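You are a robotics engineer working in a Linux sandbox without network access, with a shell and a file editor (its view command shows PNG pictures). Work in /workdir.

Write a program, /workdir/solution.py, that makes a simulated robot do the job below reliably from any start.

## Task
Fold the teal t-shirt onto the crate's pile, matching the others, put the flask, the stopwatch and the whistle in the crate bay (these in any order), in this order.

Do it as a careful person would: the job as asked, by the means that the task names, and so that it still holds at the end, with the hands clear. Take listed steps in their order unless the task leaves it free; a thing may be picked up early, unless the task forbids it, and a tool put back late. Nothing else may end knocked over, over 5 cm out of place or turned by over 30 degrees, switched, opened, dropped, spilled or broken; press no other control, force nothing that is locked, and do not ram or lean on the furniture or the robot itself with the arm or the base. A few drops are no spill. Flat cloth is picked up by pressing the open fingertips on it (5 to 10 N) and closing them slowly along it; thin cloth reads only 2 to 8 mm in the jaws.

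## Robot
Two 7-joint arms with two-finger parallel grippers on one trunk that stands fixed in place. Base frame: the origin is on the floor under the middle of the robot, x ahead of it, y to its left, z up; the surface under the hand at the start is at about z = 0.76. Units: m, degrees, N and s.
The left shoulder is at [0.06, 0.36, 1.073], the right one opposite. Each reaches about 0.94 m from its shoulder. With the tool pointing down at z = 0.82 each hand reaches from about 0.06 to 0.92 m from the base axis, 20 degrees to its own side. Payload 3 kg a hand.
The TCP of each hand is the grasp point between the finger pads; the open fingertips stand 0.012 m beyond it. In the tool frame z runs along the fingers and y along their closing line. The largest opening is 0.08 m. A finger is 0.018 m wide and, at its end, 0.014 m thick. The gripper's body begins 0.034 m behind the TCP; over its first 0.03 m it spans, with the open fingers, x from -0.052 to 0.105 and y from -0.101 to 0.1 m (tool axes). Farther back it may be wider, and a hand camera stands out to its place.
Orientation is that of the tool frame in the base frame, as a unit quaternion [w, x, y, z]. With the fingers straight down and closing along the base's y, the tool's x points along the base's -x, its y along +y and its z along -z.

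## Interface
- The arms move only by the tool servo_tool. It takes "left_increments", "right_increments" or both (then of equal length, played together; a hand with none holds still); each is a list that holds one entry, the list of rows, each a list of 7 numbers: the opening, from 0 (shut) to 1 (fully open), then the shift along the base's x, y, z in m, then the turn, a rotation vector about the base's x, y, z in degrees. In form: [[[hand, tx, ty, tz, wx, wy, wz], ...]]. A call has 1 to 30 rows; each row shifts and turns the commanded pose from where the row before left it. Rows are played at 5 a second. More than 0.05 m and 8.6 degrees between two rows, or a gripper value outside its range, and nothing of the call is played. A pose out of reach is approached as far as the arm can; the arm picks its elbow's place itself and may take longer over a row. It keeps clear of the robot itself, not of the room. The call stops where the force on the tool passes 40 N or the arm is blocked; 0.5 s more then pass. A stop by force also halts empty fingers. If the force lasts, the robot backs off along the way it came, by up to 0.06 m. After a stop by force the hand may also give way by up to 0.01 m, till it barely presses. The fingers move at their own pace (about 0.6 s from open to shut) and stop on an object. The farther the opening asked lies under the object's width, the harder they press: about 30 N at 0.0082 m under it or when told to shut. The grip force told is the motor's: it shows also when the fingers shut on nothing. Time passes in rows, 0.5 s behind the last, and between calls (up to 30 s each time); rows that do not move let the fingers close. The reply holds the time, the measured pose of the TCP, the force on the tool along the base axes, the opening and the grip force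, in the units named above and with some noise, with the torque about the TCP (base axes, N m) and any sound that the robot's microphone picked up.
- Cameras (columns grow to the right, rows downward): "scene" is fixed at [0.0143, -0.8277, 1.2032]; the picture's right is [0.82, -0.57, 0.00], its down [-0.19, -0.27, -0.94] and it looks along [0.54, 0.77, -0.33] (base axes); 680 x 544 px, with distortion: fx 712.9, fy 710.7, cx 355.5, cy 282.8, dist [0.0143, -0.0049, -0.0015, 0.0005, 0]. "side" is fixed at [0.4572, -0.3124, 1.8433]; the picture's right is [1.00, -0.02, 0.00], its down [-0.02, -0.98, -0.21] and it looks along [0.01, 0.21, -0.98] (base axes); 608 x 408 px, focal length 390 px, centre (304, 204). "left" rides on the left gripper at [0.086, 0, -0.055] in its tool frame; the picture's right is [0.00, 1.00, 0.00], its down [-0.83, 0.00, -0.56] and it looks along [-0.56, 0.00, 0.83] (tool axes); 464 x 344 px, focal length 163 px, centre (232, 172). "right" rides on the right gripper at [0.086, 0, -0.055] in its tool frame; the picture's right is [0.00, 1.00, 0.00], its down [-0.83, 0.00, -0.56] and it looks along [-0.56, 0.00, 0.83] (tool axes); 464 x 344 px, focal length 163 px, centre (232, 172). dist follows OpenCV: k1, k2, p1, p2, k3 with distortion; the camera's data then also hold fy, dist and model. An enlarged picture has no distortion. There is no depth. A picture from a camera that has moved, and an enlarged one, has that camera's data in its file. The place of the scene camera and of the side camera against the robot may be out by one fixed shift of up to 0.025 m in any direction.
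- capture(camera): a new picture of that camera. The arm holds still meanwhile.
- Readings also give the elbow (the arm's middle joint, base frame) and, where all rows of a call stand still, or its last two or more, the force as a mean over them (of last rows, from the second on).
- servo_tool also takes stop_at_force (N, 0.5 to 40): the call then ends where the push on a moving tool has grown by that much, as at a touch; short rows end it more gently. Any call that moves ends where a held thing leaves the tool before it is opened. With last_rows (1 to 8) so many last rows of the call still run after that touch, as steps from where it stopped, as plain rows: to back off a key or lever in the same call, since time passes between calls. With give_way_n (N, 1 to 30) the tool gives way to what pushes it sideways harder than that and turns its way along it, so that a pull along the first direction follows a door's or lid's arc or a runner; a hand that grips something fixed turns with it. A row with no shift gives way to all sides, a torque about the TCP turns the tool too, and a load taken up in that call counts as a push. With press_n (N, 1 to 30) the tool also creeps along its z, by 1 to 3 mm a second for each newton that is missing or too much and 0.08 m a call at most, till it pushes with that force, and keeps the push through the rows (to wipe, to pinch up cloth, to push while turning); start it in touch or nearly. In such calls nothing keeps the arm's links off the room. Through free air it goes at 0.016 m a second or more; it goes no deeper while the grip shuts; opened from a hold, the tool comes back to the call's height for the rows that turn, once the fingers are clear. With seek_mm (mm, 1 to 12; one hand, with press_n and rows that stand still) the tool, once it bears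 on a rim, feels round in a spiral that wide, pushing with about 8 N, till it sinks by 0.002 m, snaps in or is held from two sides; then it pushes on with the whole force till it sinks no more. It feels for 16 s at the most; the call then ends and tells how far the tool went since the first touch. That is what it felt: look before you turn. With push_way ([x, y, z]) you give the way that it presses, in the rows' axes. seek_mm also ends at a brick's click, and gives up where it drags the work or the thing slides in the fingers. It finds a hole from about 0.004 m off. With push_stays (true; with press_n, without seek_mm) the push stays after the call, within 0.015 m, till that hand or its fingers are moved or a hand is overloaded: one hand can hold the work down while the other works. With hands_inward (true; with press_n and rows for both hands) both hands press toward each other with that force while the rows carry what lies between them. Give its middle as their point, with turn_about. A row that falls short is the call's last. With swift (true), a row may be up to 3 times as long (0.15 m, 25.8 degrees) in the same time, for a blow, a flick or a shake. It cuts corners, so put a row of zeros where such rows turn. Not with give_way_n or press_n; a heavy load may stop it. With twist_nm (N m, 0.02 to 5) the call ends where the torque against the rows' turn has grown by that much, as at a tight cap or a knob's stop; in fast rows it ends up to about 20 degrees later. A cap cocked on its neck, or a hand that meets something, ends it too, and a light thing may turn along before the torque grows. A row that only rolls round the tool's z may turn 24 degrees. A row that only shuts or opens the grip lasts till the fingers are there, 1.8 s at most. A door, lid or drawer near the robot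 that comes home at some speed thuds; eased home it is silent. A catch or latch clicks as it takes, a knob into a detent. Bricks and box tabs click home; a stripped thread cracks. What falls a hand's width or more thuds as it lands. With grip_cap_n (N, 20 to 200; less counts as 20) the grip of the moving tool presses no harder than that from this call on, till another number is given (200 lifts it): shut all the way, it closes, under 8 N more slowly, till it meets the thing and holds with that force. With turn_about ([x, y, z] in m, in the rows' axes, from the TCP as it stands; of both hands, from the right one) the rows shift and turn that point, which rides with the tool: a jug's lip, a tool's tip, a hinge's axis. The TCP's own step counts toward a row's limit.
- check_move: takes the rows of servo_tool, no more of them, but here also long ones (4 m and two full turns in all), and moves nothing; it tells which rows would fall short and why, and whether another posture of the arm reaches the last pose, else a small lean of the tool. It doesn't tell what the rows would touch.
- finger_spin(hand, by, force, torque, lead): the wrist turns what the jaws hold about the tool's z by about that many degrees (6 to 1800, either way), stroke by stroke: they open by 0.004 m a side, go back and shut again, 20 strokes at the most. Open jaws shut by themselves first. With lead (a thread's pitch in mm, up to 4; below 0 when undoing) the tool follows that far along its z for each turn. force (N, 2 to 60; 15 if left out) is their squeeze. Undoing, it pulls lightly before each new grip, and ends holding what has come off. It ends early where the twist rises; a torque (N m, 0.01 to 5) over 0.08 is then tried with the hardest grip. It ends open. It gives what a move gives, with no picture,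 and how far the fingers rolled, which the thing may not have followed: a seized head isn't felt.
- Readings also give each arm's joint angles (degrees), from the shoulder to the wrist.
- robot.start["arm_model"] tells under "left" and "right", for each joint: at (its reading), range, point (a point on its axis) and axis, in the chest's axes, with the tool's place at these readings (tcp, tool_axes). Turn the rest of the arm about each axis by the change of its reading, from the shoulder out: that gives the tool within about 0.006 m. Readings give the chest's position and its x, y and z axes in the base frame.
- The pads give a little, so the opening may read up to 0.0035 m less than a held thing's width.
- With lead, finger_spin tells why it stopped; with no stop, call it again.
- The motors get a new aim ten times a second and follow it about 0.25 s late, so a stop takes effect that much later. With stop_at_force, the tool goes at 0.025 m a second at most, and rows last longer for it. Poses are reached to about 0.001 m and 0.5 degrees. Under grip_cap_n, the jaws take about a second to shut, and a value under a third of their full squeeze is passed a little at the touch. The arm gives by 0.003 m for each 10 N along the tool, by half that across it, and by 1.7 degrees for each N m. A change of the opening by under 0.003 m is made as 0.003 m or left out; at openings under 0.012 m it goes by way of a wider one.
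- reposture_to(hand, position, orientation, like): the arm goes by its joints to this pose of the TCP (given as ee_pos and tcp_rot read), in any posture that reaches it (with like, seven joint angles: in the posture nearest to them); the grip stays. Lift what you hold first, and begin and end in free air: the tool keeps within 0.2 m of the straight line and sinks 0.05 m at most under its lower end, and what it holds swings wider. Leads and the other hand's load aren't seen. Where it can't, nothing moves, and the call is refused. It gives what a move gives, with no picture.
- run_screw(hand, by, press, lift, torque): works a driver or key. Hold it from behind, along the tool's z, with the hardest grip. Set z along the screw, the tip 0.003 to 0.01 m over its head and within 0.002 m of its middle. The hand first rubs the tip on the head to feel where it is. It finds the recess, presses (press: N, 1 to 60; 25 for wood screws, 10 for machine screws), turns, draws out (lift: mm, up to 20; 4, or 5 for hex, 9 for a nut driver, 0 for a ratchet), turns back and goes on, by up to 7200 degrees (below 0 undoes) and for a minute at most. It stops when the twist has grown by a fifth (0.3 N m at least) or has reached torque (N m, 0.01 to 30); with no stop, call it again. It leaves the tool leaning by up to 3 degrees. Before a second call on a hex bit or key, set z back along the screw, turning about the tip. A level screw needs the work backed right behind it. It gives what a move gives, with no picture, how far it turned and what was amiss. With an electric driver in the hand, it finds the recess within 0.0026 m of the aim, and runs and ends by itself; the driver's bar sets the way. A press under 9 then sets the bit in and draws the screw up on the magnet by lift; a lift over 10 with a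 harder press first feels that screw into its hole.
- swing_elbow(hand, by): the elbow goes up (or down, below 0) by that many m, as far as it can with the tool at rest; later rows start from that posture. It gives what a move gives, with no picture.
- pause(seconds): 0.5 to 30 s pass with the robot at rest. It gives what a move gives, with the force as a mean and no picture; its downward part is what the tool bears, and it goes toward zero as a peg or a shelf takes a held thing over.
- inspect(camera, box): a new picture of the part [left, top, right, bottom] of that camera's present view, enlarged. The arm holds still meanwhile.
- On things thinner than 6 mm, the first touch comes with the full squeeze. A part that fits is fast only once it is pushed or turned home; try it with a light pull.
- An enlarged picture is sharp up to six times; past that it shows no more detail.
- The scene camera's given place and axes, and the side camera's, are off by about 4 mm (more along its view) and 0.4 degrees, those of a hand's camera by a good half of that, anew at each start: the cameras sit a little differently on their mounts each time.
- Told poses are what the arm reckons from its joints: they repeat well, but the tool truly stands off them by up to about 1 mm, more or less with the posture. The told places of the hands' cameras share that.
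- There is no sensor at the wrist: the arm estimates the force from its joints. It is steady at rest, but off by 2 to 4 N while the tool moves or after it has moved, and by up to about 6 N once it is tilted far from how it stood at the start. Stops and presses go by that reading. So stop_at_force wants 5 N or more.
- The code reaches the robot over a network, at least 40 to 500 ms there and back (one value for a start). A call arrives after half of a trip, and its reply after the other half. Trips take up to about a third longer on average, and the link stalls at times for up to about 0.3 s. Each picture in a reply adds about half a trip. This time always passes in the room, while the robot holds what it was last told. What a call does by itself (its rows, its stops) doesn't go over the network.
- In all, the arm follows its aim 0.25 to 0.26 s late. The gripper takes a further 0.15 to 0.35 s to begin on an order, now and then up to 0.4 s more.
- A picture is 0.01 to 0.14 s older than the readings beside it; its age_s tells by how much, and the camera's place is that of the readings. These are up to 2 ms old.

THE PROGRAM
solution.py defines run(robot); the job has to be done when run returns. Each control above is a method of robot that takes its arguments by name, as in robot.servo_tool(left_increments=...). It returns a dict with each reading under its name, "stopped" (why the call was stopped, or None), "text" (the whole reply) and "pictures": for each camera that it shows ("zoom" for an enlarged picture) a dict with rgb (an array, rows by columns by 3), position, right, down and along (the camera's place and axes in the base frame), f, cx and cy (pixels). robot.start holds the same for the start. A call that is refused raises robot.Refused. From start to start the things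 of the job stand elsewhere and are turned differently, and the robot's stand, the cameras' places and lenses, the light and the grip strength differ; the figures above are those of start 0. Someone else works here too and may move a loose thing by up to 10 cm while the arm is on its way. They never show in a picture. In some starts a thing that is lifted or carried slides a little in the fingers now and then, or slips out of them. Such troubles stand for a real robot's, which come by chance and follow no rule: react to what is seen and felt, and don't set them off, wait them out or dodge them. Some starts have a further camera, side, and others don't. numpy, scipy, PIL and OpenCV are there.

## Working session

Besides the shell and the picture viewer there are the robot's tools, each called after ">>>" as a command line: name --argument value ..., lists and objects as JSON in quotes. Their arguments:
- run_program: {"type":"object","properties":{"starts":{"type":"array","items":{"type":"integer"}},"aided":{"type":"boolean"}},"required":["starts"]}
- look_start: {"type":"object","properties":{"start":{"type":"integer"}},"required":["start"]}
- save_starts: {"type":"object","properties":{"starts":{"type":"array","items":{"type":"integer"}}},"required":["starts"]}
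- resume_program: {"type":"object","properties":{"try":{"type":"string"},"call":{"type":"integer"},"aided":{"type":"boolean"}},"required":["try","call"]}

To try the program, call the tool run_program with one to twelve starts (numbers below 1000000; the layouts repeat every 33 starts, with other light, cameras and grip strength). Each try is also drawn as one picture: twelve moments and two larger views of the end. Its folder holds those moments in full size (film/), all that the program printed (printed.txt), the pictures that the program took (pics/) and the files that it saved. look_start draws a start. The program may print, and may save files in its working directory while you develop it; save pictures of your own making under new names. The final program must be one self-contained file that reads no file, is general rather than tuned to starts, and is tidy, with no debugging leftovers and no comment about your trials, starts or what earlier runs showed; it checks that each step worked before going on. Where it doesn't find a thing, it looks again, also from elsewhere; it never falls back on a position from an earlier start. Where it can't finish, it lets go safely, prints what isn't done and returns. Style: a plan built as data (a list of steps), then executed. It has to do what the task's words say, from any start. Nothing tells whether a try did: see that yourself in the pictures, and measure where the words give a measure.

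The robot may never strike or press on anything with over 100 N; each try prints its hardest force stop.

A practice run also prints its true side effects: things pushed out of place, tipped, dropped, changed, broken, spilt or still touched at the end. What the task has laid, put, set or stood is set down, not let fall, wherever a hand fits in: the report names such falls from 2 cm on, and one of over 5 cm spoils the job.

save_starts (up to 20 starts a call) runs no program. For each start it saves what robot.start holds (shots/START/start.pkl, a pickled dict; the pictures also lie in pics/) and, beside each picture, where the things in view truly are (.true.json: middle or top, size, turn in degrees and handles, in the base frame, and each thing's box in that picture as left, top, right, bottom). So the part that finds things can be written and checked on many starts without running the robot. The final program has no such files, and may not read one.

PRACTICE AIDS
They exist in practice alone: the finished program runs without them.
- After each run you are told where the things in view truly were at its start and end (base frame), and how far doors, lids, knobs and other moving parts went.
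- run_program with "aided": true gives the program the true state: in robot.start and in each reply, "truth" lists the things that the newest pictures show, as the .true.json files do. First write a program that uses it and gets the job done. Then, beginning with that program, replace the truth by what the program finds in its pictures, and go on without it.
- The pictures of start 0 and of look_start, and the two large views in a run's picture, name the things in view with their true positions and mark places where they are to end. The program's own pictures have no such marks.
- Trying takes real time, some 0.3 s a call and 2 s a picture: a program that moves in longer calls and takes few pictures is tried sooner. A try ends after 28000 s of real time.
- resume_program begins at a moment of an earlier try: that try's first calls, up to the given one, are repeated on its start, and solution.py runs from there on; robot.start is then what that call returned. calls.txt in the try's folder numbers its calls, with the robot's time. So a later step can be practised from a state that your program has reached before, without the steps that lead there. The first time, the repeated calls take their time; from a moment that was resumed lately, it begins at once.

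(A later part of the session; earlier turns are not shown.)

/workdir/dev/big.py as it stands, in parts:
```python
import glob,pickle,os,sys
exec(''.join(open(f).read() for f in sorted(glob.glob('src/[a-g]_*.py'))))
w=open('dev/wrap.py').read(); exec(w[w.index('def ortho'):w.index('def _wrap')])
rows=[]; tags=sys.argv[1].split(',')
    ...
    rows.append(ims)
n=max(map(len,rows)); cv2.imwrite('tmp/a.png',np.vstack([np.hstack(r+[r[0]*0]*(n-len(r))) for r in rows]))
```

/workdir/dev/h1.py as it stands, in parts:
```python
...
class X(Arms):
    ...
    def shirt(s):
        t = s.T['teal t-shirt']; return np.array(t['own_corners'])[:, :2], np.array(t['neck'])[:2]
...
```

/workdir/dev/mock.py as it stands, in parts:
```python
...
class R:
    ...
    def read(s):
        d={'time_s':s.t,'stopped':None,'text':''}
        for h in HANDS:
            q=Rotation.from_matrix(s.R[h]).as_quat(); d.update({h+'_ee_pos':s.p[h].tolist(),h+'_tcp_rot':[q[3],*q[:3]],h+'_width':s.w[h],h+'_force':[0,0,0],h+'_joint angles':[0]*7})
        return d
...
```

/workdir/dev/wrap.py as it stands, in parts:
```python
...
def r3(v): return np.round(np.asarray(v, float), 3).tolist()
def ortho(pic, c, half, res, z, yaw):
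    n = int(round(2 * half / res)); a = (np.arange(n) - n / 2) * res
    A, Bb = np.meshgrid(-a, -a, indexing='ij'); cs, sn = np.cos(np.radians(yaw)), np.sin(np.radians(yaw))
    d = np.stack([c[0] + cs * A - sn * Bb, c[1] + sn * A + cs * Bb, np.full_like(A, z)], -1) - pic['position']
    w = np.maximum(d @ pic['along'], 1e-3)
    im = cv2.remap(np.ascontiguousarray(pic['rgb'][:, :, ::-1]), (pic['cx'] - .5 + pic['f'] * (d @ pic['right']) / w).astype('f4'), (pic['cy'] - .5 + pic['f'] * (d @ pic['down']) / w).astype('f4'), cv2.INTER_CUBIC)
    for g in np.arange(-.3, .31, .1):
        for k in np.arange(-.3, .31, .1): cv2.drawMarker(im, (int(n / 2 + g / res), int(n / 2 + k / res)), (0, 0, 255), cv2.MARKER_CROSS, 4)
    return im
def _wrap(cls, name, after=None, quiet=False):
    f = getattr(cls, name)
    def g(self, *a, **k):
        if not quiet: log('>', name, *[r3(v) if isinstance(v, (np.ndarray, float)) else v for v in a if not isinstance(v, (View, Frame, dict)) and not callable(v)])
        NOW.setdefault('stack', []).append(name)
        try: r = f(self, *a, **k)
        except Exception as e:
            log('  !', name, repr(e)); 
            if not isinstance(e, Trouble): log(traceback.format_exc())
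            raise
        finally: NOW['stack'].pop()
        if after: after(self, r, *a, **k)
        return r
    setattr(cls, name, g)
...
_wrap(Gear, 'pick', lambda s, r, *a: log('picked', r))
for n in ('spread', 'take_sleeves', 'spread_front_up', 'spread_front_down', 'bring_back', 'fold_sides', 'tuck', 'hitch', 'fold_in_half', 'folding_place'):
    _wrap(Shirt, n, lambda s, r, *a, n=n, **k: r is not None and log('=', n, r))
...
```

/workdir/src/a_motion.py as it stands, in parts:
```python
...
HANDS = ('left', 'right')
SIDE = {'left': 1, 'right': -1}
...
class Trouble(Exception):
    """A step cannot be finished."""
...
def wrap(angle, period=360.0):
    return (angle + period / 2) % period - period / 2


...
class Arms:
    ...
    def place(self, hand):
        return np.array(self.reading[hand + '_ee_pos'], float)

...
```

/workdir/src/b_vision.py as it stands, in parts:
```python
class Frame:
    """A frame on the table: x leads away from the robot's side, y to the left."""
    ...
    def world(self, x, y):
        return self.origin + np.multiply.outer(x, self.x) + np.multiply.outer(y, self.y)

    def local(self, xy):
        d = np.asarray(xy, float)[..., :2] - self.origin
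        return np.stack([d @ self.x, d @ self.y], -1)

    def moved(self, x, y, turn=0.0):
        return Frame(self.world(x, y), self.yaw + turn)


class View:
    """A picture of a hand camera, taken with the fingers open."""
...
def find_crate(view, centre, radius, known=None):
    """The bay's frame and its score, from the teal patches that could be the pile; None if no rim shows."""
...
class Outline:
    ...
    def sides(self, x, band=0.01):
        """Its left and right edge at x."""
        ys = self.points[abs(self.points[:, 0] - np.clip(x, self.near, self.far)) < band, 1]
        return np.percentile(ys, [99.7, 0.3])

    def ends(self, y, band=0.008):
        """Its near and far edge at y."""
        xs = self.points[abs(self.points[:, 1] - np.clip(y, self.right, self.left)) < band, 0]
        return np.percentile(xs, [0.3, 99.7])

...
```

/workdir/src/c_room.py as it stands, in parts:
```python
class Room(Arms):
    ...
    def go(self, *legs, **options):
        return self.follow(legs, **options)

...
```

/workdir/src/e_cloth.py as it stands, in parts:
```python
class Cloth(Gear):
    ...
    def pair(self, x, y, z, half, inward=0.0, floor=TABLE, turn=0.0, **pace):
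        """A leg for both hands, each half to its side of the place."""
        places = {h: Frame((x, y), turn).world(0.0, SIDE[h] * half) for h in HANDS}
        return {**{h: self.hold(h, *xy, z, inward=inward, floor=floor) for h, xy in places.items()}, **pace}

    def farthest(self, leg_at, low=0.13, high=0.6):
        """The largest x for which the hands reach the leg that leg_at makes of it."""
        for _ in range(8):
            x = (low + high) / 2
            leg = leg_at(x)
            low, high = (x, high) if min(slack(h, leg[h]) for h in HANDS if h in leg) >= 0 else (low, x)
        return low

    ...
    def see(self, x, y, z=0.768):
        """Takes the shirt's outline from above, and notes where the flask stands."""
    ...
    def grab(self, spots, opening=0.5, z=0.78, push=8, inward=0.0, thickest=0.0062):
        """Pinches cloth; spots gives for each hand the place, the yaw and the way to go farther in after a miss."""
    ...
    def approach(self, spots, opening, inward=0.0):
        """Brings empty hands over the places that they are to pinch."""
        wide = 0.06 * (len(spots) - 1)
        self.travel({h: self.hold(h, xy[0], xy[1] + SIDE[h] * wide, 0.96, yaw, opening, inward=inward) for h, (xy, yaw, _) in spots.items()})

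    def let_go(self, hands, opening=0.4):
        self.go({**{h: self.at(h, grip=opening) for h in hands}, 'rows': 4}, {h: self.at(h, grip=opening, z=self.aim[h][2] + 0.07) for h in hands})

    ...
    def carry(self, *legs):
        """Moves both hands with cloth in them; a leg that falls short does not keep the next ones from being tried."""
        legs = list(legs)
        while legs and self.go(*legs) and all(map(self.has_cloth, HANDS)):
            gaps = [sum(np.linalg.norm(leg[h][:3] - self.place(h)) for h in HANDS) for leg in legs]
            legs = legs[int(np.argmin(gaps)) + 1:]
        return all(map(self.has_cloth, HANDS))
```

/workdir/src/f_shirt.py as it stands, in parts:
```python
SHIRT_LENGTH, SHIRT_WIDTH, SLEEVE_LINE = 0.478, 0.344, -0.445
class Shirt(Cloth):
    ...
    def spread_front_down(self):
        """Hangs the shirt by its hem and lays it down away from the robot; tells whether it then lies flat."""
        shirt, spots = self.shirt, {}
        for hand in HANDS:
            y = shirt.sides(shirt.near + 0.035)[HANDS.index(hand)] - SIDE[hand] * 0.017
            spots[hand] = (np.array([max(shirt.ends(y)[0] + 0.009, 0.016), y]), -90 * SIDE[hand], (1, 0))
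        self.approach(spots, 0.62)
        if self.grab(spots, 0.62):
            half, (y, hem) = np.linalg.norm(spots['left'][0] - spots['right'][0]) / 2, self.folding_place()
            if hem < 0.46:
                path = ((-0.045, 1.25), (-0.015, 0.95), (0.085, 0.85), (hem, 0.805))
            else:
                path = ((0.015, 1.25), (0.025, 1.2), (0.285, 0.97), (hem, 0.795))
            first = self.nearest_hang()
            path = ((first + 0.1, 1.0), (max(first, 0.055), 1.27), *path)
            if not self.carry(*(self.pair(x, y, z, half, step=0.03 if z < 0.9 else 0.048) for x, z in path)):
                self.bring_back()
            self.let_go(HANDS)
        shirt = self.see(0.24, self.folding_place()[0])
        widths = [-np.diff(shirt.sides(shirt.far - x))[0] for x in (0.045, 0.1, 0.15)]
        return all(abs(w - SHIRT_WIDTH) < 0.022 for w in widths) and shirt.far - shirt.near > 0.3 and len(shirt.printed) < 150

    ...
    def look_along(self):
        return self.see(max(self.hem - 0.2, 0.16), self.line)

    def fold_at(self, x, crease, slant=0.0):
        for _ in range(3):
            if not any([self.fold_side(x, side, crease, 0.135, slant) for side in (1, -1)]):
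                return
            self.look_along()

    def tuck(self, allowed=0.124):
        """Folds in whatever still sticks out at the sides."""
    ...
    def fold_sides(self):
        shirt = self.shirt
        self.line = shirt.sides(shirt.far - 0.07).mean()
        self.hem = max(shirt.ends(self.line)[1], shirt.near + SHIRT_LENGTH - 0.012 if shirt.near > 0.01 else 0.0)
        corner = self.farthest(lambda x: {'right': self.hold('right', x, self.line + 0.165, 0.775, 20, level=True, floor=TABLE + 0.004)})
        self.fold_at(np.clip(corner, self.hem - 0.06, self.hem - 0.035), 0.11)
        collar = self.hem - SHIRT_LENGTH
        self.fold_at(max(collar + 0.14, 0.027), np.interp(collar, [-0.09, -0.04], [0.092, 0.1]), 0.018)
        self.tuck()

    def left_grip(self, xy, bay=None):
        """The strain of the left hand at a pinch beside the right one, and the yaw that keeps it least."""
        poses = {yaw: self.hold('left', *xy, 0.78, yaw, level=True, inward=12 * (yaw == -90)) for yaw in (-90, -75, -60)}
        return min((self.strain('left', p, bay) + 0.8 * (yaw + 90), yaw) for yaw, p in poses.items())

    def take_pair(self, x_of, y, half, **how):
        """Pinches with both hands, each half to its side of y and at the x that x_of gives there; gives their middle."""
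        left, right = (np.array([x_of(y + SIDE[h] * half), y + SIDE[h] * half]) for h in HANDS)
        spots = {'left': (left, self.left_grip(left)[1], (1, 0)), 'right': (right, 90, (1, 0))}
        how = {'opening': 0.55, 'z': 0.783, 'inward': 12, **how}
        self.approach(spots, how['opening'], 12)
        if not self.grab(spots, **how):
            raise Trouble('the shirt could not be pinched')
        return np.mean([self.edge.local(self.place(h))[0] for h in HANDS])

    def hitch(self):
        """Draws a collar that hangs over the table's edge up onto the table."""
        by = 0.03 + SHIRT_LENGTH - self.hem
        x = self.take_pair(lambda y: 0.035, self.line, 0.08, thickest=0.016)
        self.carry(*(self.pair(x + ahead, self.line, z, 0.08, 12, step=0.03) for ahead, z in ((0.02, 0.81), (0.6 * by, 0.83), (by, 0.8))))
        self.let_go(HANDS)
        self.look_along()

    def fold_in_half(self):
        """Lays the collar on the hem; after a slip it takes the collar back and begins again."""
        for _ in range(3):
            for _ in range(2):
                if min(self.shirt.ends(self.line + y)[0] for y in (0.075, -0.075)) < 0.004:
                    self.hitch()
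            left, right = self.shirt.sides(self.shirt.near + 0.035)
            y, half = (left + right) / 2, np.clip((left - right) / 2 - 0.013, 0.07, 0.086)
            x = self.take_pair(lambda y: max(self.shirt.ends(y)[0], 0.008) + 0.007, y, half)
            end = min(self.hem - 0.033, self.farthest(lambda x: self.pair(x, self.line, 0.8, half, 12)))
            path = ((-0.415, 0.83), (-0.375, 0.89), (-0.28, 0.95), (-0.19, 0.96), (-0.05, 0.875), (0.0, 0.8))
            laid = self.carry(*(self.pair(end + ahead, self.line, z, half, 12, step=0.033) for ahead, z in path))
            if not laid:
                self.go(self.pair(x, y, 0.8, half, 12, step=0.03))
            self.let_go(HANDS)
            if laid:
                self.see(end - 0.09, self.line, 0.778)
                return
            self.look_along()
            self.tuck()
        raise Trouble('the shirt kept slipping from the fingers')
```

```bash
cd /workdir && cat dev/big.py; python3 - <<'E'
import glob,pickle
exec(''.join(open(f).read() for f in sorted(glob.glob('src/[a-g]_*.py'))))
w=open('dev/wrap.py').read(); exec(w[w.index('def ortho'):w.index('def _wrap')])
rows=[]
for s in (78,40,48,57):
    fs=sorted(glob.glob(f'runs/023_start{s}/*.pkl')); fs=[f for f in fs if any(k in f for k in('fold_sides','hitch','fold_in_half'))]
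    ims=[]
    for f in fs[-4:]:
        d=pickle.load(open(f,'rb')); e=Frame(*d['edge']); c=e.local(d['xy'])
        im=ortho(d['pic'],e.world(0.23,c[1]),0.26,0.0011,0.77,e.yaw)[:,70:-70].copy(); im=np.clip(im*(125/im.mean()),0,255).astype('u1')
        cv2.putText(im,f'{s} '+f.split('/')[-1][:-4],(4,16),0,.6,(0,0,255),2); ims.append(im)
    rows.append(np.hstack(ims[1:] if s!=40 else [ims[0],ims[2],ims[3]]))
cv2.imwrite('tmp/a.png',np.vstack([np.hstack(rows[:2]),np.hstack(rows[2:])]))
E
```

```text
import glob,pickle,os,sys
exec(''.join(open(f).read() for f in sorted(glob.glob('src/[a-g]_*.py'))))
w=open('dev/wrap.py').read(); exec(w[w.index('def ortho'):w.index('def _wrap')])
rows=[]; tags=sys.argv[1].split(',')
for r in sys.argv[2:]:
    ims=[]
    for f in sorted(glob.glob(f'runs/{r}/*.pkl')):
        if not any(t in f.split('/')[-1] for t in tags): continue
        d=pickle.load(open(f,'rb')); e=Frame(*d['edge']); im=ortho(d['pic'],d['xy'],.26,.0013,.768,e.yaw)
        cv2.putText(im,r+' '+f.split('/')[-1][:-4],(4,16),0,.5,(0,0,255),2); ims.append(im)
    rows.append(ims)
n=max(map(len,rows)); cv2.imwrite('tmp/a.png',np.vstack([np.hstack(r+[r[0]*0]*(n-len(r))) for r in rows]))
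```

View /workdir/tmp/a.png

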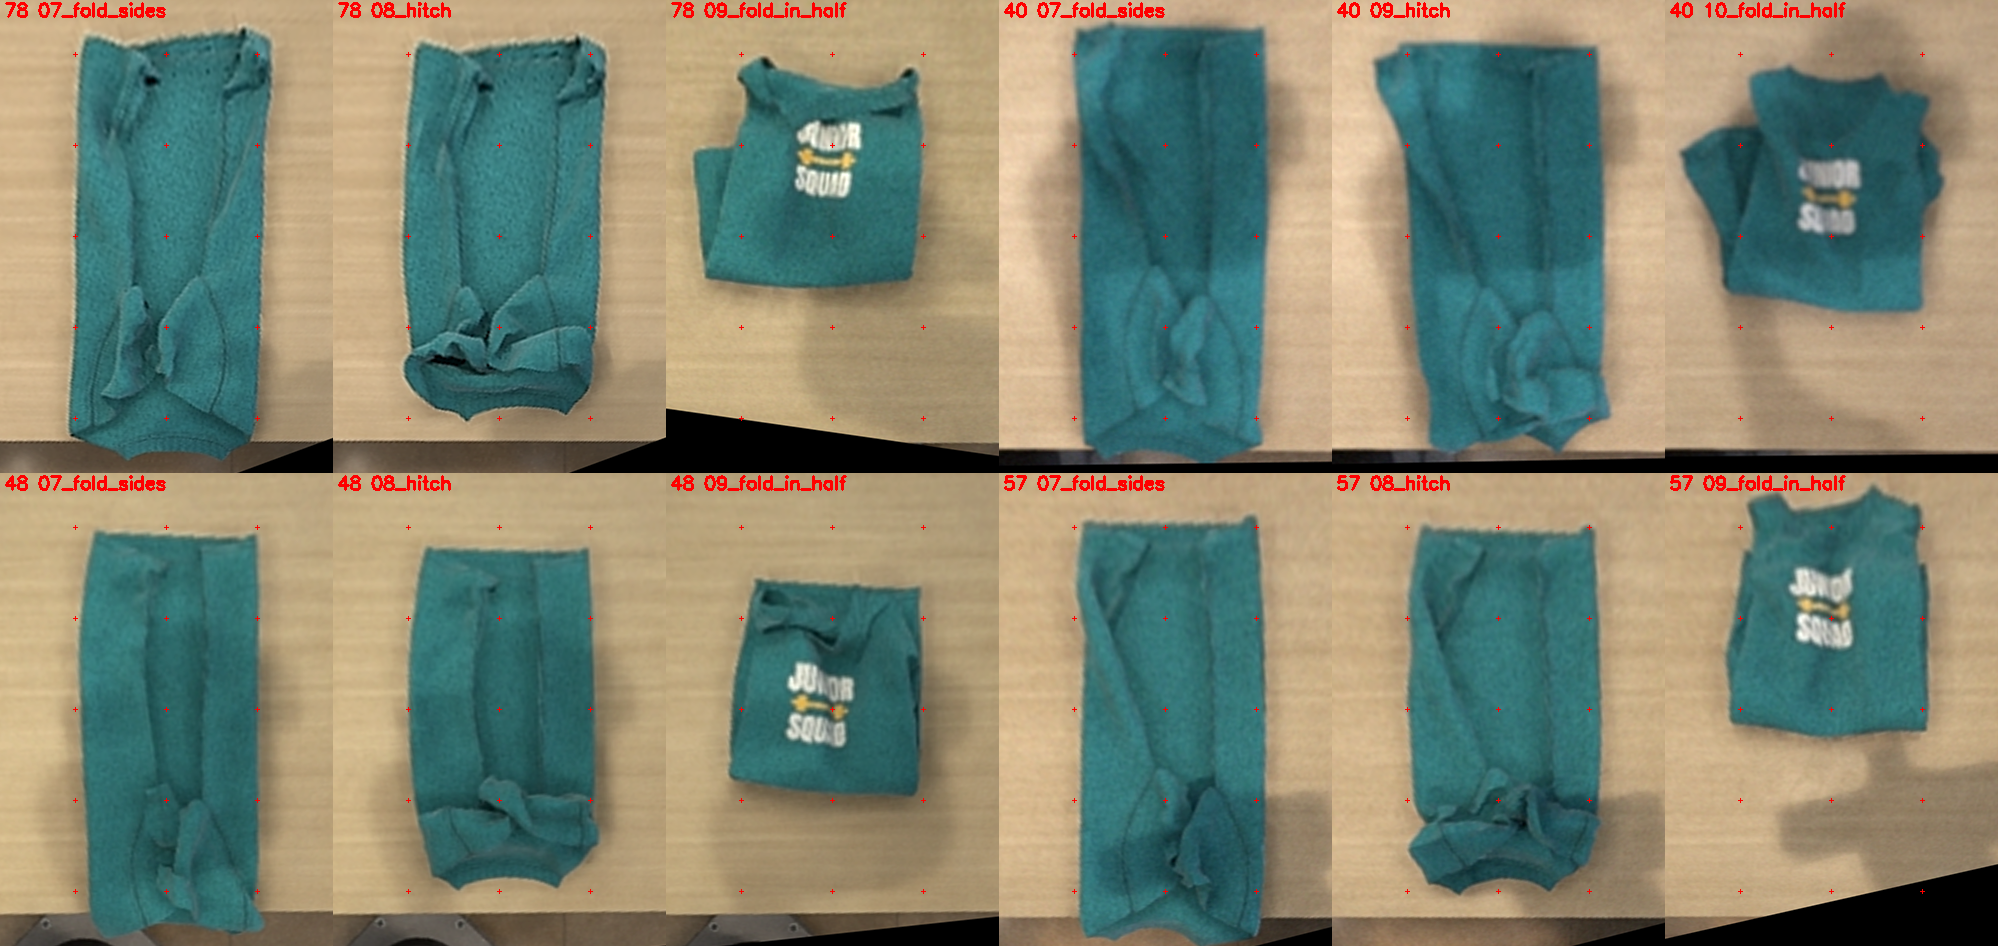

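```bash
cd /workdir && ls runs/023_start57 | head -50 | tr '\n' ' '; echo; for d in runs/019_* runs/020_* runs/021_* runs/023_*; do [ -f $d/log.txt ] || continue; grep -q '> fold_in_half' $d/log.txt || continue; echo "== $d $(grep -B3 '> fold_in_half' $d/log.txt | grep SEEN | head -1| cut -c13-40)"; awk '/> fold_in_half/{p=1} /> draw_crate/{p=0} p' $d/log.txt | grep -E 'hitch|PINCH|SEEN' | sed -E 's/ z0\.[0-9]+ lean\[[^]]*\] yaw-?[0-9]+//g; s/sides.*print/print/' | cut -c13-120 | head -9; done
```

```text
01_survey.pkl 02_take_sleeves.pkl 03_take_sleeves.pkl 04_spread_front_up.pkl 05_spread_front_down.pkl 06_fold_sides.pkl 07_fold_sides.pkl 08_hitch.pkl 09_fold_in_half.pkl 10_push_piece.pkl 11_find_bay.pkl 12_draw_crate.pkl 13_check_pile.pkl 14_find_bay.pkl 15_find_bay.pkl 16_search.pkl 17_find_bay.pkl 18_search.pkl 19_find_bay.pkl 20_search.pkl 21_find_bay.pkl 22_search.pkl 23_find_bay.pkl 24_search.pkl 25_find_bay.pkl 26_search.pkl calls.txt film film.png log.txt pics printed.txt solution.py v01_survey.png v02_take_sleeves.png v03_take_sleeves.png v04_spread_front_up.png v05_spread_front_down.png v06_fold_sides.png v07_fold_sides.png v08_hitch.png v09_fold_in_half.png v10_push_piece.png v11_find_bay.png v12_draw_crate.png v13_check_pile.png v14_find_bay.png v15_find_bay.png v16_search.png v17_find_bay.png 
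== runs/020_start0 SEEN x [-0.002, 0.468] y [-0
> hitch
PINCH left w0.0078 right w0.0087
PINCH left w0.0048 right w0.0054
SEEN x [0.002, 0.46] y [-0.294, -0.5] print 0 
PINCH left w0.0026 right w0.0083
PINCH right w0.0039
SEEN x [0.165, 0.401] y [-0.286, -0.49] print 808 [0.276, -0.387]
== runs/020_start10 SEEN x [-0.004, 0.406] y [-0
> hitch
PINCH left w0.0024 right w0.0073
PINCH right w0.0070
SEEN x [0.05, 0.392] y [-0.295, -0.505] print 0 
PINCH left w0.0024 right w0.0000
PINCH right w0.0028
SEEN x [0.119, 0.341] y [-0.283, -0.511] print 831 [0.216, -0.39]
== runs/020_start19 SEEN x [-0.004, 0.382] y [-0
> hitch
PINCH left w0.0075 right w0.0068
PINCH left w0.0039 right w0.0073
SEEN x [0.054, 0.38] y [-0.312, -0.526] print 0 
PINCH left w0.0026 right w0.0070
PINCH right w0.0031
SEEN x [0.081, 0.315] y [-0.31, -0.532] print 985 [0.183, -0.414]
== runs/020_start27 SEEN x [0.084, 0.54] y [-0.3
PINCH left w0.0023 right w0.0040
SEEN x [0.205, 0.415] y [-0.331, -0.539] print 947 [0.289, -0.426]
== runs/020_start29 SEEN x [0.084, 0.538] y [-0.
PINCH left w0.0031 right w0.0034
SEEN x [0.305, 0.535] y [-0.361, -0.559] print 1083 [0.407, -0.449]
== runs/020_start4 SEEN x [0.044, 0.496] y [-0.
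PINCH left w0.0076 right w0.0073
PINCH left w0.0076 right w0.0076
SEEN x [0.244, 0.478] y [-0.341, -0.553] print 769 [0.349, -0.444]
== runs/021_start34 SEEN x [-0.004, 0.36] y [-0.
> hitch
PINCH left w0.0023 right w0.0038
SEEN x [0.042, 0.356] y [-0.318, -0.534] print 0 
PINCH left w0.0000 right w0.0078
PINCH left w0.0044 right w0.0027
SEEN x [0.075, 0.315] y [-0.308, -0.52] print 912 [0.191, -0.399]
== runs/021_start36 SEEN x [-0.004, 0.352] y [-0
> hitch
PINCH left w0.0024 right w0.0043
SEEN x [0.044, 0.35] y [-0.346, -0.562] print 0 
PINCH left w0.0065 right w0.0000
PINCH left w0.0034 right w0.0032
SEEN x [0.09, 0.327] y [-0.342, -0.558] print 949 [0.206, -0.442]
== runs/021_start39 SEEN x [0.031, 0.508] y [-0.
PINCH left w0.0030 right w0.0019
SEEN x [0.243, 0.481] y [-0.34, -0.558] print 913 [0.35, -0.443]
== runs/021_start45 SEEN x [0.05, 0.464] y [-0.4
PINCH left w0.0038 right w0.0014
SEEN x [-0.004, 0.154] y [-0.417, -0.67] print 0 
PINCH right w0.0031
SEEN x [-0.004, 0.162] y [-0.425, -0.675] print 0 
PINCH right w0.0029
SEEN x [-0.004, 0.162] y [-0.431, -0.675] print 0 
> hitch
PINCH left w0.0096 right w0.0086
SEEN x [-0.004, 0.184] y [-0.421, -0.687] print 832 [0.08, -0.582]
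== runs/021_start50 SEEN x [-0.004, 0.41] y [-0.
> hitch
PINCH left w0.0019 right w0.0067
SEEN x [0.066, 0.394] y [-0.293, -0.497] print 0 
PINCH left w0.0021 right w0.0022
SEEN x [0.115, 0.333] y [-0.293, -0.497] print 805 [0.215, -0.385]
== runs/021_start62 SEEN x [0.076, 0.54] y [-0.3
PINCH left w0.0072 right w0.0076
PINCH left w0.0029 right w0.0025
SEEN x [0.299, 0.521] y [-0.372, -0.562] print 1117 [0.384, -0.458]
== runs/023_start40 SEEN x [-0.004, 0.458] y [-0
> hitch
PINCH left w0.0087 right w0.0087
SEEN x [-0.002, 0.45] y [-0.284, -0.51] print 0 
> hitch
PINCH left w0.0064 right w0.0075
SEEN x [0.0, 0.44] y [-0.266, -0.508] print 0 
PINCH left w0.0084 right w0.0084
PINCH left w0.0061 right w0.0075
SEEN x [0.15, 0.406] y [-0.24, -0.506] print 817 [0.275, -0.392]
== runs/023_start48 SEEN x [-0.004, 0.42] y [-0.
> hitch
PINCH left w0.0029 right w0.0055
SEEN x [0.042, 0.404] y [-0.292, -0.494] print 0 
PINCH left w0.0026 right w0.0000
PINCH right w0.0020
SEEN x [0.139, 0.363] y [-0.282, -0.484] print 869 [0.234, -0.373]
== runs/023_start53 SEEN x [0.128, 0.556] y [-0.
== runs/023_start57 SEEN x [-0.004, 0.432] y [-0
> hitch
PINCH left w0.0024 right w0.0088
SEEN x [0.038, 0.424] y [-0.324, -0.53] print 0 
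PINCH left w0.0085 right w0.0068
PINCH left w0.0044 right w0.0048
SEEN x [0.203, 0.457] y [-0.312, -0.522] print 802 [0.338, -0.41]
== runs/023_start78 SEEN x [-0.004, 0.45] y [-0.
> hitch
PINCH left w0.0035 right w0.0035
SEEN x [0.04, 0.442] y [-0.39, -0.606] print 0 
PINCH left w0.0067 right w0.0000
PINCH left w0.0070 right w0.0038
SEEN x [0.176, 0.412] y [-0.35, -0.588] print 904 [0.314, -0.488]
```

```bash
cd /workdir && python3 dev/pile.py 021 && python3 - <<'E'
import glob,pickle
exec(''.join(open(f).read() for f in sorted(glob.glob('src/[a-g]_*.py'))))
w=open('dev/wrap.py').read(); exec(w[w.index('def ortho'):w.index('def _wrap')])
a=cv2.imread('tmp/a.png')
d=pickle.load(open('runs/021_start39/01_survey.pkl','rb')); v=View(d['pic']); b=find_crate(v,np.array([.78,.31]),.3)[0]; c=b.moved(.196,.004)
im=ortho(d['pic'],c.origin,.17,.0008,0.809,c.yaw); a[-im.shape[0]:,-im.shape[1]:]=im; cv2.imwrite('tmp/a.png',a)
E
```

```text
021_start34 x [-129 -123  107  117] y [-109 -105  109  113] size [0.246 0.222] fill 0.91
021_start36 x [-133 -126  109  118] y [-113 -109  107  111] size [0.25  0.224] fill 0.92
021_start39 x [-121 -116  111  118] y [-114 -106  102  108] size [0.239 0.222] fill 0.91
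021_start45 x [-127 -118  137  156] y [-211 -190   98  106] size [0.283 0.317] fill 0.69
021_start50 x [-127 -120  110  123] y [-108 -102  100  107] size [0.249 0.215] fill 0.89
021_start62 x [-127 -122  113  121] y [-110 -106   91   97] size [0.247 0.208] fill 0.90
```

View /workdir/tmp/a.png

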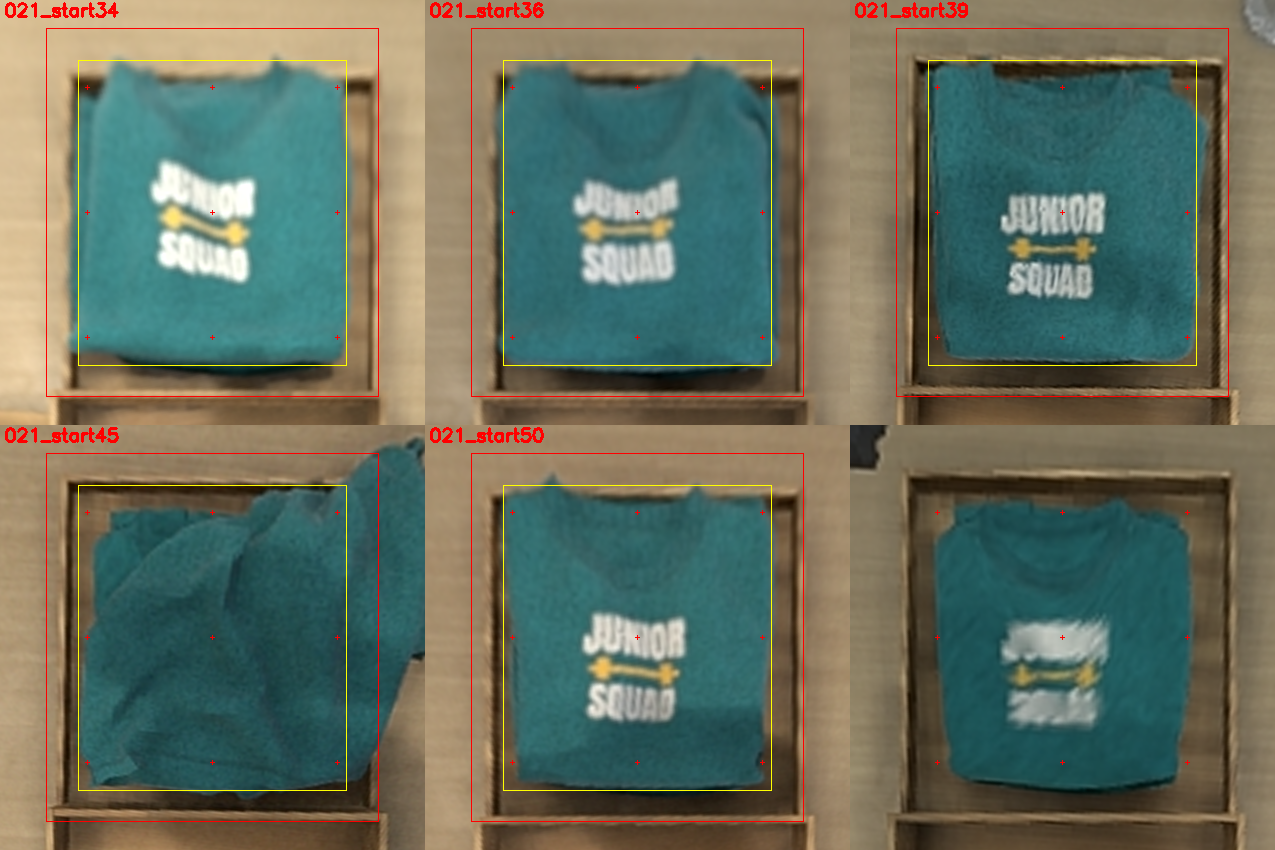

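```bash
cd /workdir && for d in runs/020_start27 runs/020_start29 runs/021_start62 runs/021_start39; do echo "== $d"; awk '/> fold_in_half/{p=1} /> draw_crate/{p=0} p' $d/log.txt | grep -v SEEN | cut -c13-170 | head -9; done; grep -h "would meet" runs/0[12]*/log.txt | cut -c1-230 | tail; python3 - <<'E'
import pickle,glob
d=pickle.load(open(glob.glob('/workdir/shots/0/start.pkl')[0],'rb'))
for j in d['arm_model']['right']['joints'] if 'joints' in d['arm_model']['right'] else d['arm_model']['right'].items(): print(j)
E
```

```text
== runs/020_start27
> fold_in_half
    18  l [0.303, -0.288, 0.959] w0.0443 f[0.0, -1.3, 2.0] j3 39 r [0.301, -0.562, 0.959] w0.0439 f[0.1, 0.8, -1.6] j3 -18
untwist left [34.3, 32.7, 39.1, 101.4, -22.5, 42.9, -7.8] -> [64.0, 26.3, 5.3, 102.2, 3.8, 40.5, -24.1] dur 2.0 None
    5  l [0.304, -0.348, 0.783] w0.0441 f[0.3, -0.9, -0.9] j3 5 r [0.302, -0.503, 0.783] w0.0439 f[-0.1, -1.7, -0.1] j3 -23
    11  l [0.304, -0.348, 0.779] w0.0023 f[1.9, -2.0, 7.8] j3 5 r [0.302, -0.503, 0.777] w0.0040 f[1.2, -0.3, 8.1] j3 -21
PINCH left w0.0023 z0.7786 lean[ -0. -12.] yaw-90 right w0.0040 z0.7769 lean[ 0. 18.] yaw90
    23  l [0.259, -0.346, 0.794] w0.0023 f[0.5, -1.2, 1.7] j3 5 r [0.252, -0.5, 0.795] w0.0040 f[0.9, -0.6, -0.4] j3 -31
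STOPPED short of the goal {'left': [0.125, 0.12, 0.089, 0.051, 0.005, 0.001], 'right': [0.489, 0.471, 0.471, 0.396, 0.283, 0.231]} ["left hand out of reach, a
    19  l [0.228, -0.344, 0.866] w0.0023 f[1.4, 0.7, 1.3] j3 44 r [0.22, -0.497, 0.891] w0.0040 f[1.4, 0.3, -1.4] j3 -32
== runs/020_start29
> fold_in_half
    13  l [0.351, -0.058, 0.959] w0.0427 f[-0.7, -1.1, -0.7] j3 4 r [0.349, -0.34, 0.959] w0.0437 f[-0.2, -2.9, -0.7] j3 -27
untwist right [22.1, -37.5, -27.3, 168.5, -6.4, 51.9, -84.6] -> [8.3, -34.6, -11.2, 168.5, 6.0, 51.9, -94.0] dur 1.7 None
    5  l [0.352, -0.119, 0.784] w0.0427 f[0.0, -1.3, -0.7] j3 6 r [0.348, -0.28, 0.782] w0.0437 f[-0.6, 0.9, -1.1] j3 -28
    11  l [0.352, -0.119, 0.778] w0.0031 f[-2.8, -2.8, 9.1] j3 6 r [0.349, -0.28, 0.778] w0.0034 f[-0.1, 0.4, 8.7] j3 -28
PINCH left w0.0031 z0.7775 lean[ -0. -12.] yaw-90 right w0.0034 z0.7783 lean[ 0. 26.] yaw90
    21  l [0.749, -0.112, 0.796] w0.0031 f[-0.6, -2.9, -2.2] j3 2 r [0.747, -0.274, 0.798] w0.0036 f[0.2, -0.1, 2.3] j3 -20
    6  l [0.75, -0.113, 0.867] w0.0320 f[0.1, -2.2, -3.4] j3 2 r [0.749, -0.276, 0.87] w0.0325 f[0.7, 0.8, -0.4] j3 -24
    18  l [0.401, 0.458, 1.152] w0.0320 f[-1.1, -3.5, -1.5] j3 -18 r [0.689, -0.19, 1.2] w0.0796 f[0.5, -1.2, 0.0] j3 -39
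== runs/021_start62
> fold_in_half
    14  l [0.338, -0.074, 0.96] w0.0439 f[-1.7, -0.9, 0.4] j3 32 r [0.337, -0.34, 0.96] w0.0437 f[3.4, 0.7, -1.3] j3 -10
untwist left [24.1, -0.1, 32.4, 139.8, 12.4, 30.8, -43.4] -> [24.2, -0.1, 32.5, 139.8, 12.4, 30.7, -43.3] dur 2.2 None
    5  l [0.338, -0.134, 0.784] w0.0439 f[0.3, 0.3, 0.4] j3 18 r [0.337, -0.28, 0.783] w0.0437 f[0.7, 0.4, 2.4] j3 9
    11  l [0.339, -0.135, 0.777] w0.0072 f[-0.8, -0.2, 9.5] j3 17 r [0.338, -0.281, 0.779] w0.0076 f[2.9, -0.5, 8.3] j3 9
PINCH left w0.0072 z0.7772 lean[ -0. -12.] yaw-90 right w0.0076 z0.7789 lean[ 0. 26.] yaw90
    4  l [0.337, -0.133, 0.779] w0.0441 f[-1.0, -0.4, 1.7] j3 18 r [0.336, -0.279, 0.781] w0.0439 f[0.4, 2.4, 0.5] j3 9
    11  l [0.338, -0.134, 0.778] w0.0029 f[-1.8, -0.2, 9.1] j3 18 r [0.337, -0.28, 0.779] w0.0025 f[-1.9, -0.6, 9.3] j3 9
PINCH left w0.0029 z0.7776 lean[ -0. -12.] yaw-90 right w0.0025 z0.7787 lean[ 0. 26.] yaw90
== runs/021_start39
> fold_in_half
    13  l [0.443, -0.006, 0.961] w0.0445 f[-0.9, 0.7, 1.6] j3 32 r [0.444, -0.282, 0.959] w0.0437 f[-0.7, 1.9, 1.5] j3 -22
untwist left [10.3, 3.0, 32.1, 135.8, 12.9, 33.9, -58.2] -> [27.0, 2.7, 15.4, 135.7, 14.5, 34.1, -59.3] dur 1.6 None
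untwist right [28.8, -18.6, -21.5, 156.7, 8.1, 39.2, -87.7] -> [21.1, -17.8, -13.4, 156.6, 12.2, 39.7, -90.8] dur 1.2 None
    5  l [0.443, -0.066, 0.783] w0.0445 f[0.8, 0.9, -0.1] j3 12 r [0.444, -0.22, 0.783] w0.0437 f[-0.9, 1.4, 0.7] j3 -2
    11  l [0.444, -0.067, 0.777] w0.0030 f[1.4, 0.7, 7.9] j3 11 r [0.445, -0.22, 0.778] w0.0019 f[-1.4, 1.4, 8.4] j3 -1
PINCH left w0.0030 z0.7769 lean[ -0. -12.] yaw-90 right w0.0019 z0.7779 lean[ 0. 12.] yaw90
    20  l [0.836, -0.063, 0.796] w0.0029 f[-0.3, 1.3, -1.6] j3 13 r [0.837, -0.218, 0.797] w0.0019 f[-0.7, 0.7, 0.3] j3 -9
    6  l [0.837, -0.063, 0.87] w0.0318 f[0.2, -1.1, -0.6] j3 12 r [0.837, -0.218, 0.871] w0.0318 f[-1.3, 0.9, 0.8] j3 -9
 3014 351.0 STOPPED short of the goal {'left': [], 'right': [0.055]} ['right hand out of reach, approached as far as the arm can: row 1 (row 1: the arm would meet the other arm; short by 0.022 m and 4.0 degrees)']
 3021 353.4 STOPPED short of the goal {'left': [], 'right': [0.061, 0.064]} ['right hand out of reach, approached as far as the arm can: row 1 (row 1: the arm would meet the other arm; short by 0.022 m and 3.0 degrees)']
 3025 356.3 STOPPED short of the goal {'left': [], 'right': [0.028, 0.024]} ['right hand out of reach, approached as far as the arm can: row 1 (row 1: the arm would meet the other arm; short by 0.013 m and 0.0 degrees)']
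 3065 376.7 STOPPED short of the goal {'left': [], 'right': [0.056]} ['right hand out of reach, approached as far as the arm can: row 1 (row 1: the arm would meet the other arm; short by 0.018 m and 3.0 degrees)']
 3071 379.1 STOPPED short of the goal {'left': [], 'right': [0.062, 0.064]} ['right hand out of reach, approached as far as the arm can: row 1 (row 1: the arm would meet the other arm; short by 0.025 m and 4.0 degrees)']
 3077 381.9 STOPPED short of the goal {'left': [], 'right': [0.03, 0.025]} ['right hand out of reach, approached as far as the arm can: row 1 (row 1: the arm would meet the other arm; short by 0.01 m and 0.0 degrees)']
 3109 398.9 STOPPED short of the goal {'left': [], 'right': [0.056]} ['right hand out of reach, approached as far as the arm can: row 1 (row 1: the arm would meet the other arm; short by 0.022 m and 4.0 degrees)']
 3115 401.5 STOPPED short of the goal {'left': [], 'right': [0.062, 0.065]} ['right hand out of reach, approached as far as the arm can: row 1 (row 1: the arm would meet the other arm; short by 0.022 m and 3.0 degrees)']
 3120 404.4 STOPPED short of the goal {'left': [], 'right': [0.027, 0.023]} ['right hand out of reach, approached as far as the arm can: row 1 (row 1: the arm would meet the other arm; short by 0.015 m and 0.0 degrees)']
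 1896 293.8 STOPPED short of the goal {'left': [0.054, 0.049], 'right': [0.463, 0.451]} ['left hand out of reach, approached as far as the arm can: row 3 (row 3: the arm would meet the other arm; short by 0.012 m and 1.0 degrees)'
('at', [12.26, -11.9, 7.11, 123.15, 1.49, 68.62, 18.74])
('range', [[-164.0, 164.0], [-99.0, 99.0], [-164.0, 164.0], [6.0, 174.0], [-164.0, 164.0], [-33.0, 179.0], [-209.0, 119.0]])
('point', [[0.06, -0.36, 0.0], [0.06, -0.36, 0.0], [-0.0037, -0.3738, 0.3092], [0.0724, -0.3469, 0.3261], [0.439, -0.2207, 0.2632], [0.439, -0.2207, 0.2632], [0.5225, -0.1927, 0.1563]])
('axis', [[0.0, 0.0, 1.0], [-0.2124, 0.9772, 0.0], [-0.2015, -0.0438, 0.9785], [-0.3291, 0.944, -0.0255], [0.8826, 0.2979, -0.3637], [-0.3202, 0.9473, -0.0013], [0.0012, -0.0009, -1.0]])
('slides', [False, False, False, False, False, False, False])
('tcp', [0.5226, -0.1927, 0.0563])
('tool_axes', [[-1.0, 0.001, -0.0012], [0.001, 1.0, -0.0009], [0.0012, -0.0009, -1.0]])
```

```bash
cd /workdir && python3 - <<'E'
p='src/f_shirt.py'; s=open(p).read()
a=s.index("    def take_pair(self"); 
s=s[:a]+'''    def take_pair(self, x_of, y, half, **how):
        """Pinches with both hands, each half to its side of y and at the x that x_of gives there; gives their middle."""
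        how = {'opening': 0.55, 'z': 0.783, **how}
        for inward, out in ((12, half), (18, half + 0.004)):
            left, right = (np.array([x_of(y + SIDE[h] * out), y + SIDE[h] * out]) for h in HANDS)
            spots = {'left': (left, self.left_grip(left)[1], (1, 0)), 'right': (right, 90, (1, 0))}
            self.approach(spots, how['opening'], inward)
            if self.grab(spots, inward=inward, **how):
                return np.mean([self.edge.local(self.place(h))[0] for h in HANDS])
        raise Trouble('the shirt could not be pinched')

    def overhang(self):
        """How far the collar hangs over the table's edge."""
        return SHIRT_LENGTH - self.shirt.ends(self.line)[1] if self.shirt.near < 0.004 else 0.0

    def hitch(self):
        """Draws a collar that hangs far over the table's edge up onto the table."""
        overhang = self.overhang()
        x = self.take_pair(lambda y: max(0.035, 0.1 - overhang), self.line, 0.08, thickest=0.016)
        path = ((0.02, 0.81), (0.02 + 0.6 * overhang, 0.83), (0.035 + overhang, 0.8))
        self.carry(*(self.pair(x + ahead, self.line, z, 0.08, 12, step=0.03) for ahead, z in path))
        self.let_go(HANDS)
        self.look_along()

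    def fold_in_half(self):
        """Lays the collar on the hem; after a slip it takes the collar back and begins again."""
        for _ in range(3):
            for _ in range(2):
                if self.overhang() > 0.055:
                    self.hitch()
            self.tuck()
            left, right = self.shirt.sides(self.shirt.near + 0.035)
            y, half = (left + right) / 2, np.clip((left - right) / 2 - 0.013, 0.077, 0.086)
            x = self.take_pair(lambda y: max(self.shirt.ends(y)[0], 0.008) + 0.007, y, half)
            deep = np.clip(x + self.overhang() - 0.022, 0.0, 0.06) if self.overhang() else 0.0
            end = min(self.hem - 0.033 - deep, self.farthest(lambda x: self.pair(x, self.line, 0.8, half, 12)))
            arc = np.array([(-0.415, 0.03), (-0.375, 0.09), (-0.28, 0.15), (-0.19, 0.16), (-0.05, 0.075), (0.0, 0.0)]) * (1 - deep / 0.206)
            laid = self.carry(*(self.pair(end + ahead, self.line, 0.8 + rise, half, 12, step=0.033) for ahead, rise in arc))
            if not laid:
                self.go(self.pair(x, y, 0.8, half, 12, step=0.03))
            self.let_go(HANDS)
            if laid:
                self.see(end - 0.09, self.line, 0.778)
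                return
            self.look_along()
        raise Trouble('the shirt kept slipping from the fingers')
'''
s=s.replace("""        self.hem = max(shirt.ends(self.line)[1], shirt.near + SHIRT_LENGTH - 0.012 if shirt.near > 0.01 else 0.0)
""","""        far = shirt.ends(self.line)[1]
        self.hem = max(far, shirt.near + SHIRT_LENGTH - 0.012 if shirt.near > 0.01 else 0.0)
""")
s=s.replace("self.fold_at(np.clip(corner, self.hem - 0.06, self.hem - 0.035), 0.11)","self.fold_at(np.clip(corner, far - 0.06, far - 0.035), 0.108)")
s=s.replace("""np.interp(collar, [-0.09, -0.04], [0.092, 0.1]), 0.018)
        self.tuck()
""","""np.interp(collar, [-0.09, -0.04], [0.092, 0.1]), 0.018)
        self.tuck()
""")
s=s.replace("return all(abs(w - SHIRT_WIDTH) < 0.022 for w in widths) and shirt.far","return all(-0.035 < w - SHIRT_WIDTH < 0.022 for w in widths) and shirt.far")
open(p,'w').write(s)
E
grep -n "def folding_place" -A8 src/f_shirt.py; for s in 40 57 48 78; do awk '/> fold_sides/{p=1} /> fold_in_half/{p=0} p' runs/023_start$s/log.txt | grep -E 'fold_over|PINCH' | sed 's/np.float64//g; s/\(\.[0-9][0-9][0-9]\)[0-9]*/\1/g' | cut -c13-110 | head -4; grep -B1 '= spread_front_down' runs/023_start$s/log.txt | head -1 | cut -c13-150; done
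```

```text
73:    def folding_place(self):
74-        """The line on which the shirt is best folded, and how far the hem can be drawn along it."""
75-        def hem(y):
76-            corner = max(self.farthest(lambda x: {h: self.hold(h, x, y + (0.04 if h == 'left' else 0.165), 0.775, -30 * SIDE[h], level=True)}) for h in HANDS)
77-            return min(self.farthest(lambda x: self.pair(x, y, 0.805, 0.156)), corner + 0.035, min(0.46 + 0.6 * self.nearest_hang(), 0.5))
78-        y = max((-0.45, -0.42, -0.39, -0.49), key=lambda y: hem(y) - 0.4 * abs(y + 0.45))
79-        return y, hem(y)
80-
81-    def spread_front_down(self):
> fold_over ((0.419), (-0.232)) ((0.419), (-0.338))
PINCH right w0.005 z0.774 lean[0. 0.] yaw66
> fold_over ((0.419), (-0.554)) ((0.419), (-0.448))
PINCH right w0.007 z0.774 lean[0. 0.] yaw0
SEEN x [-0.004, 0.456] y [-0.184, -0.6] sides [[-212, -583], [-190, -594], [-218, -564], [-222, -564], [-220, -566]] flask [0.053, 0.085] 
> fold_over ((0.364), (-0.258)) ((0.364), (-0.364))
PINCH left w0.002 z0.775 lean[12.  0.] yaw0
> fold_over ((0.364), (-0.578)) ((0.364), (-0.476))
PINCH right w0.002 z0.776 lean[12.  0.] yaw0
SEEN x [-0.004, 0.426] y [-0.2, -0.624] sides [[-203, -630], [-214, -610], [-246, -590], [-248, -590], [-248, -592]] flask [0.052, 0.092] 
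> fold_over ((0.381), (-0.232)) ((0.381), (-0.330))
PINCH right w0.003 z0.774 lean[8. 3.] yaw20
> fold_over ((0.381), (-0.548)) ((0.381), (-0.446))
PINCH right w0.002 z0.773 lean[0. 0.] yaw-0
SEEN x [-0.004, 0.42] y [-0.142, -0.592] sides [[-168, -596], [-156, -576], [-218, -556], [-218, -558], [-220, -560]] flask [0.047, -0.032
> fold_over ((0.372), (-0.336)) ((0.372), (-0.434))
PINCH left w0.003 z0.774 lean[0. 0.] yaw0
> fold_over ((0.372), (-0.650)) ((0.372), (-0.552))
PINCH left w0.001 z0.776 lean[18.  0.] yaw0
SEEN x [-0.004, 0.444] y [-0.322, -0.714] sides [[-320, -674], [-326, -712], [-336, -670], [-330, -664], [-320, -662]] flask [0.065, 0.052
```

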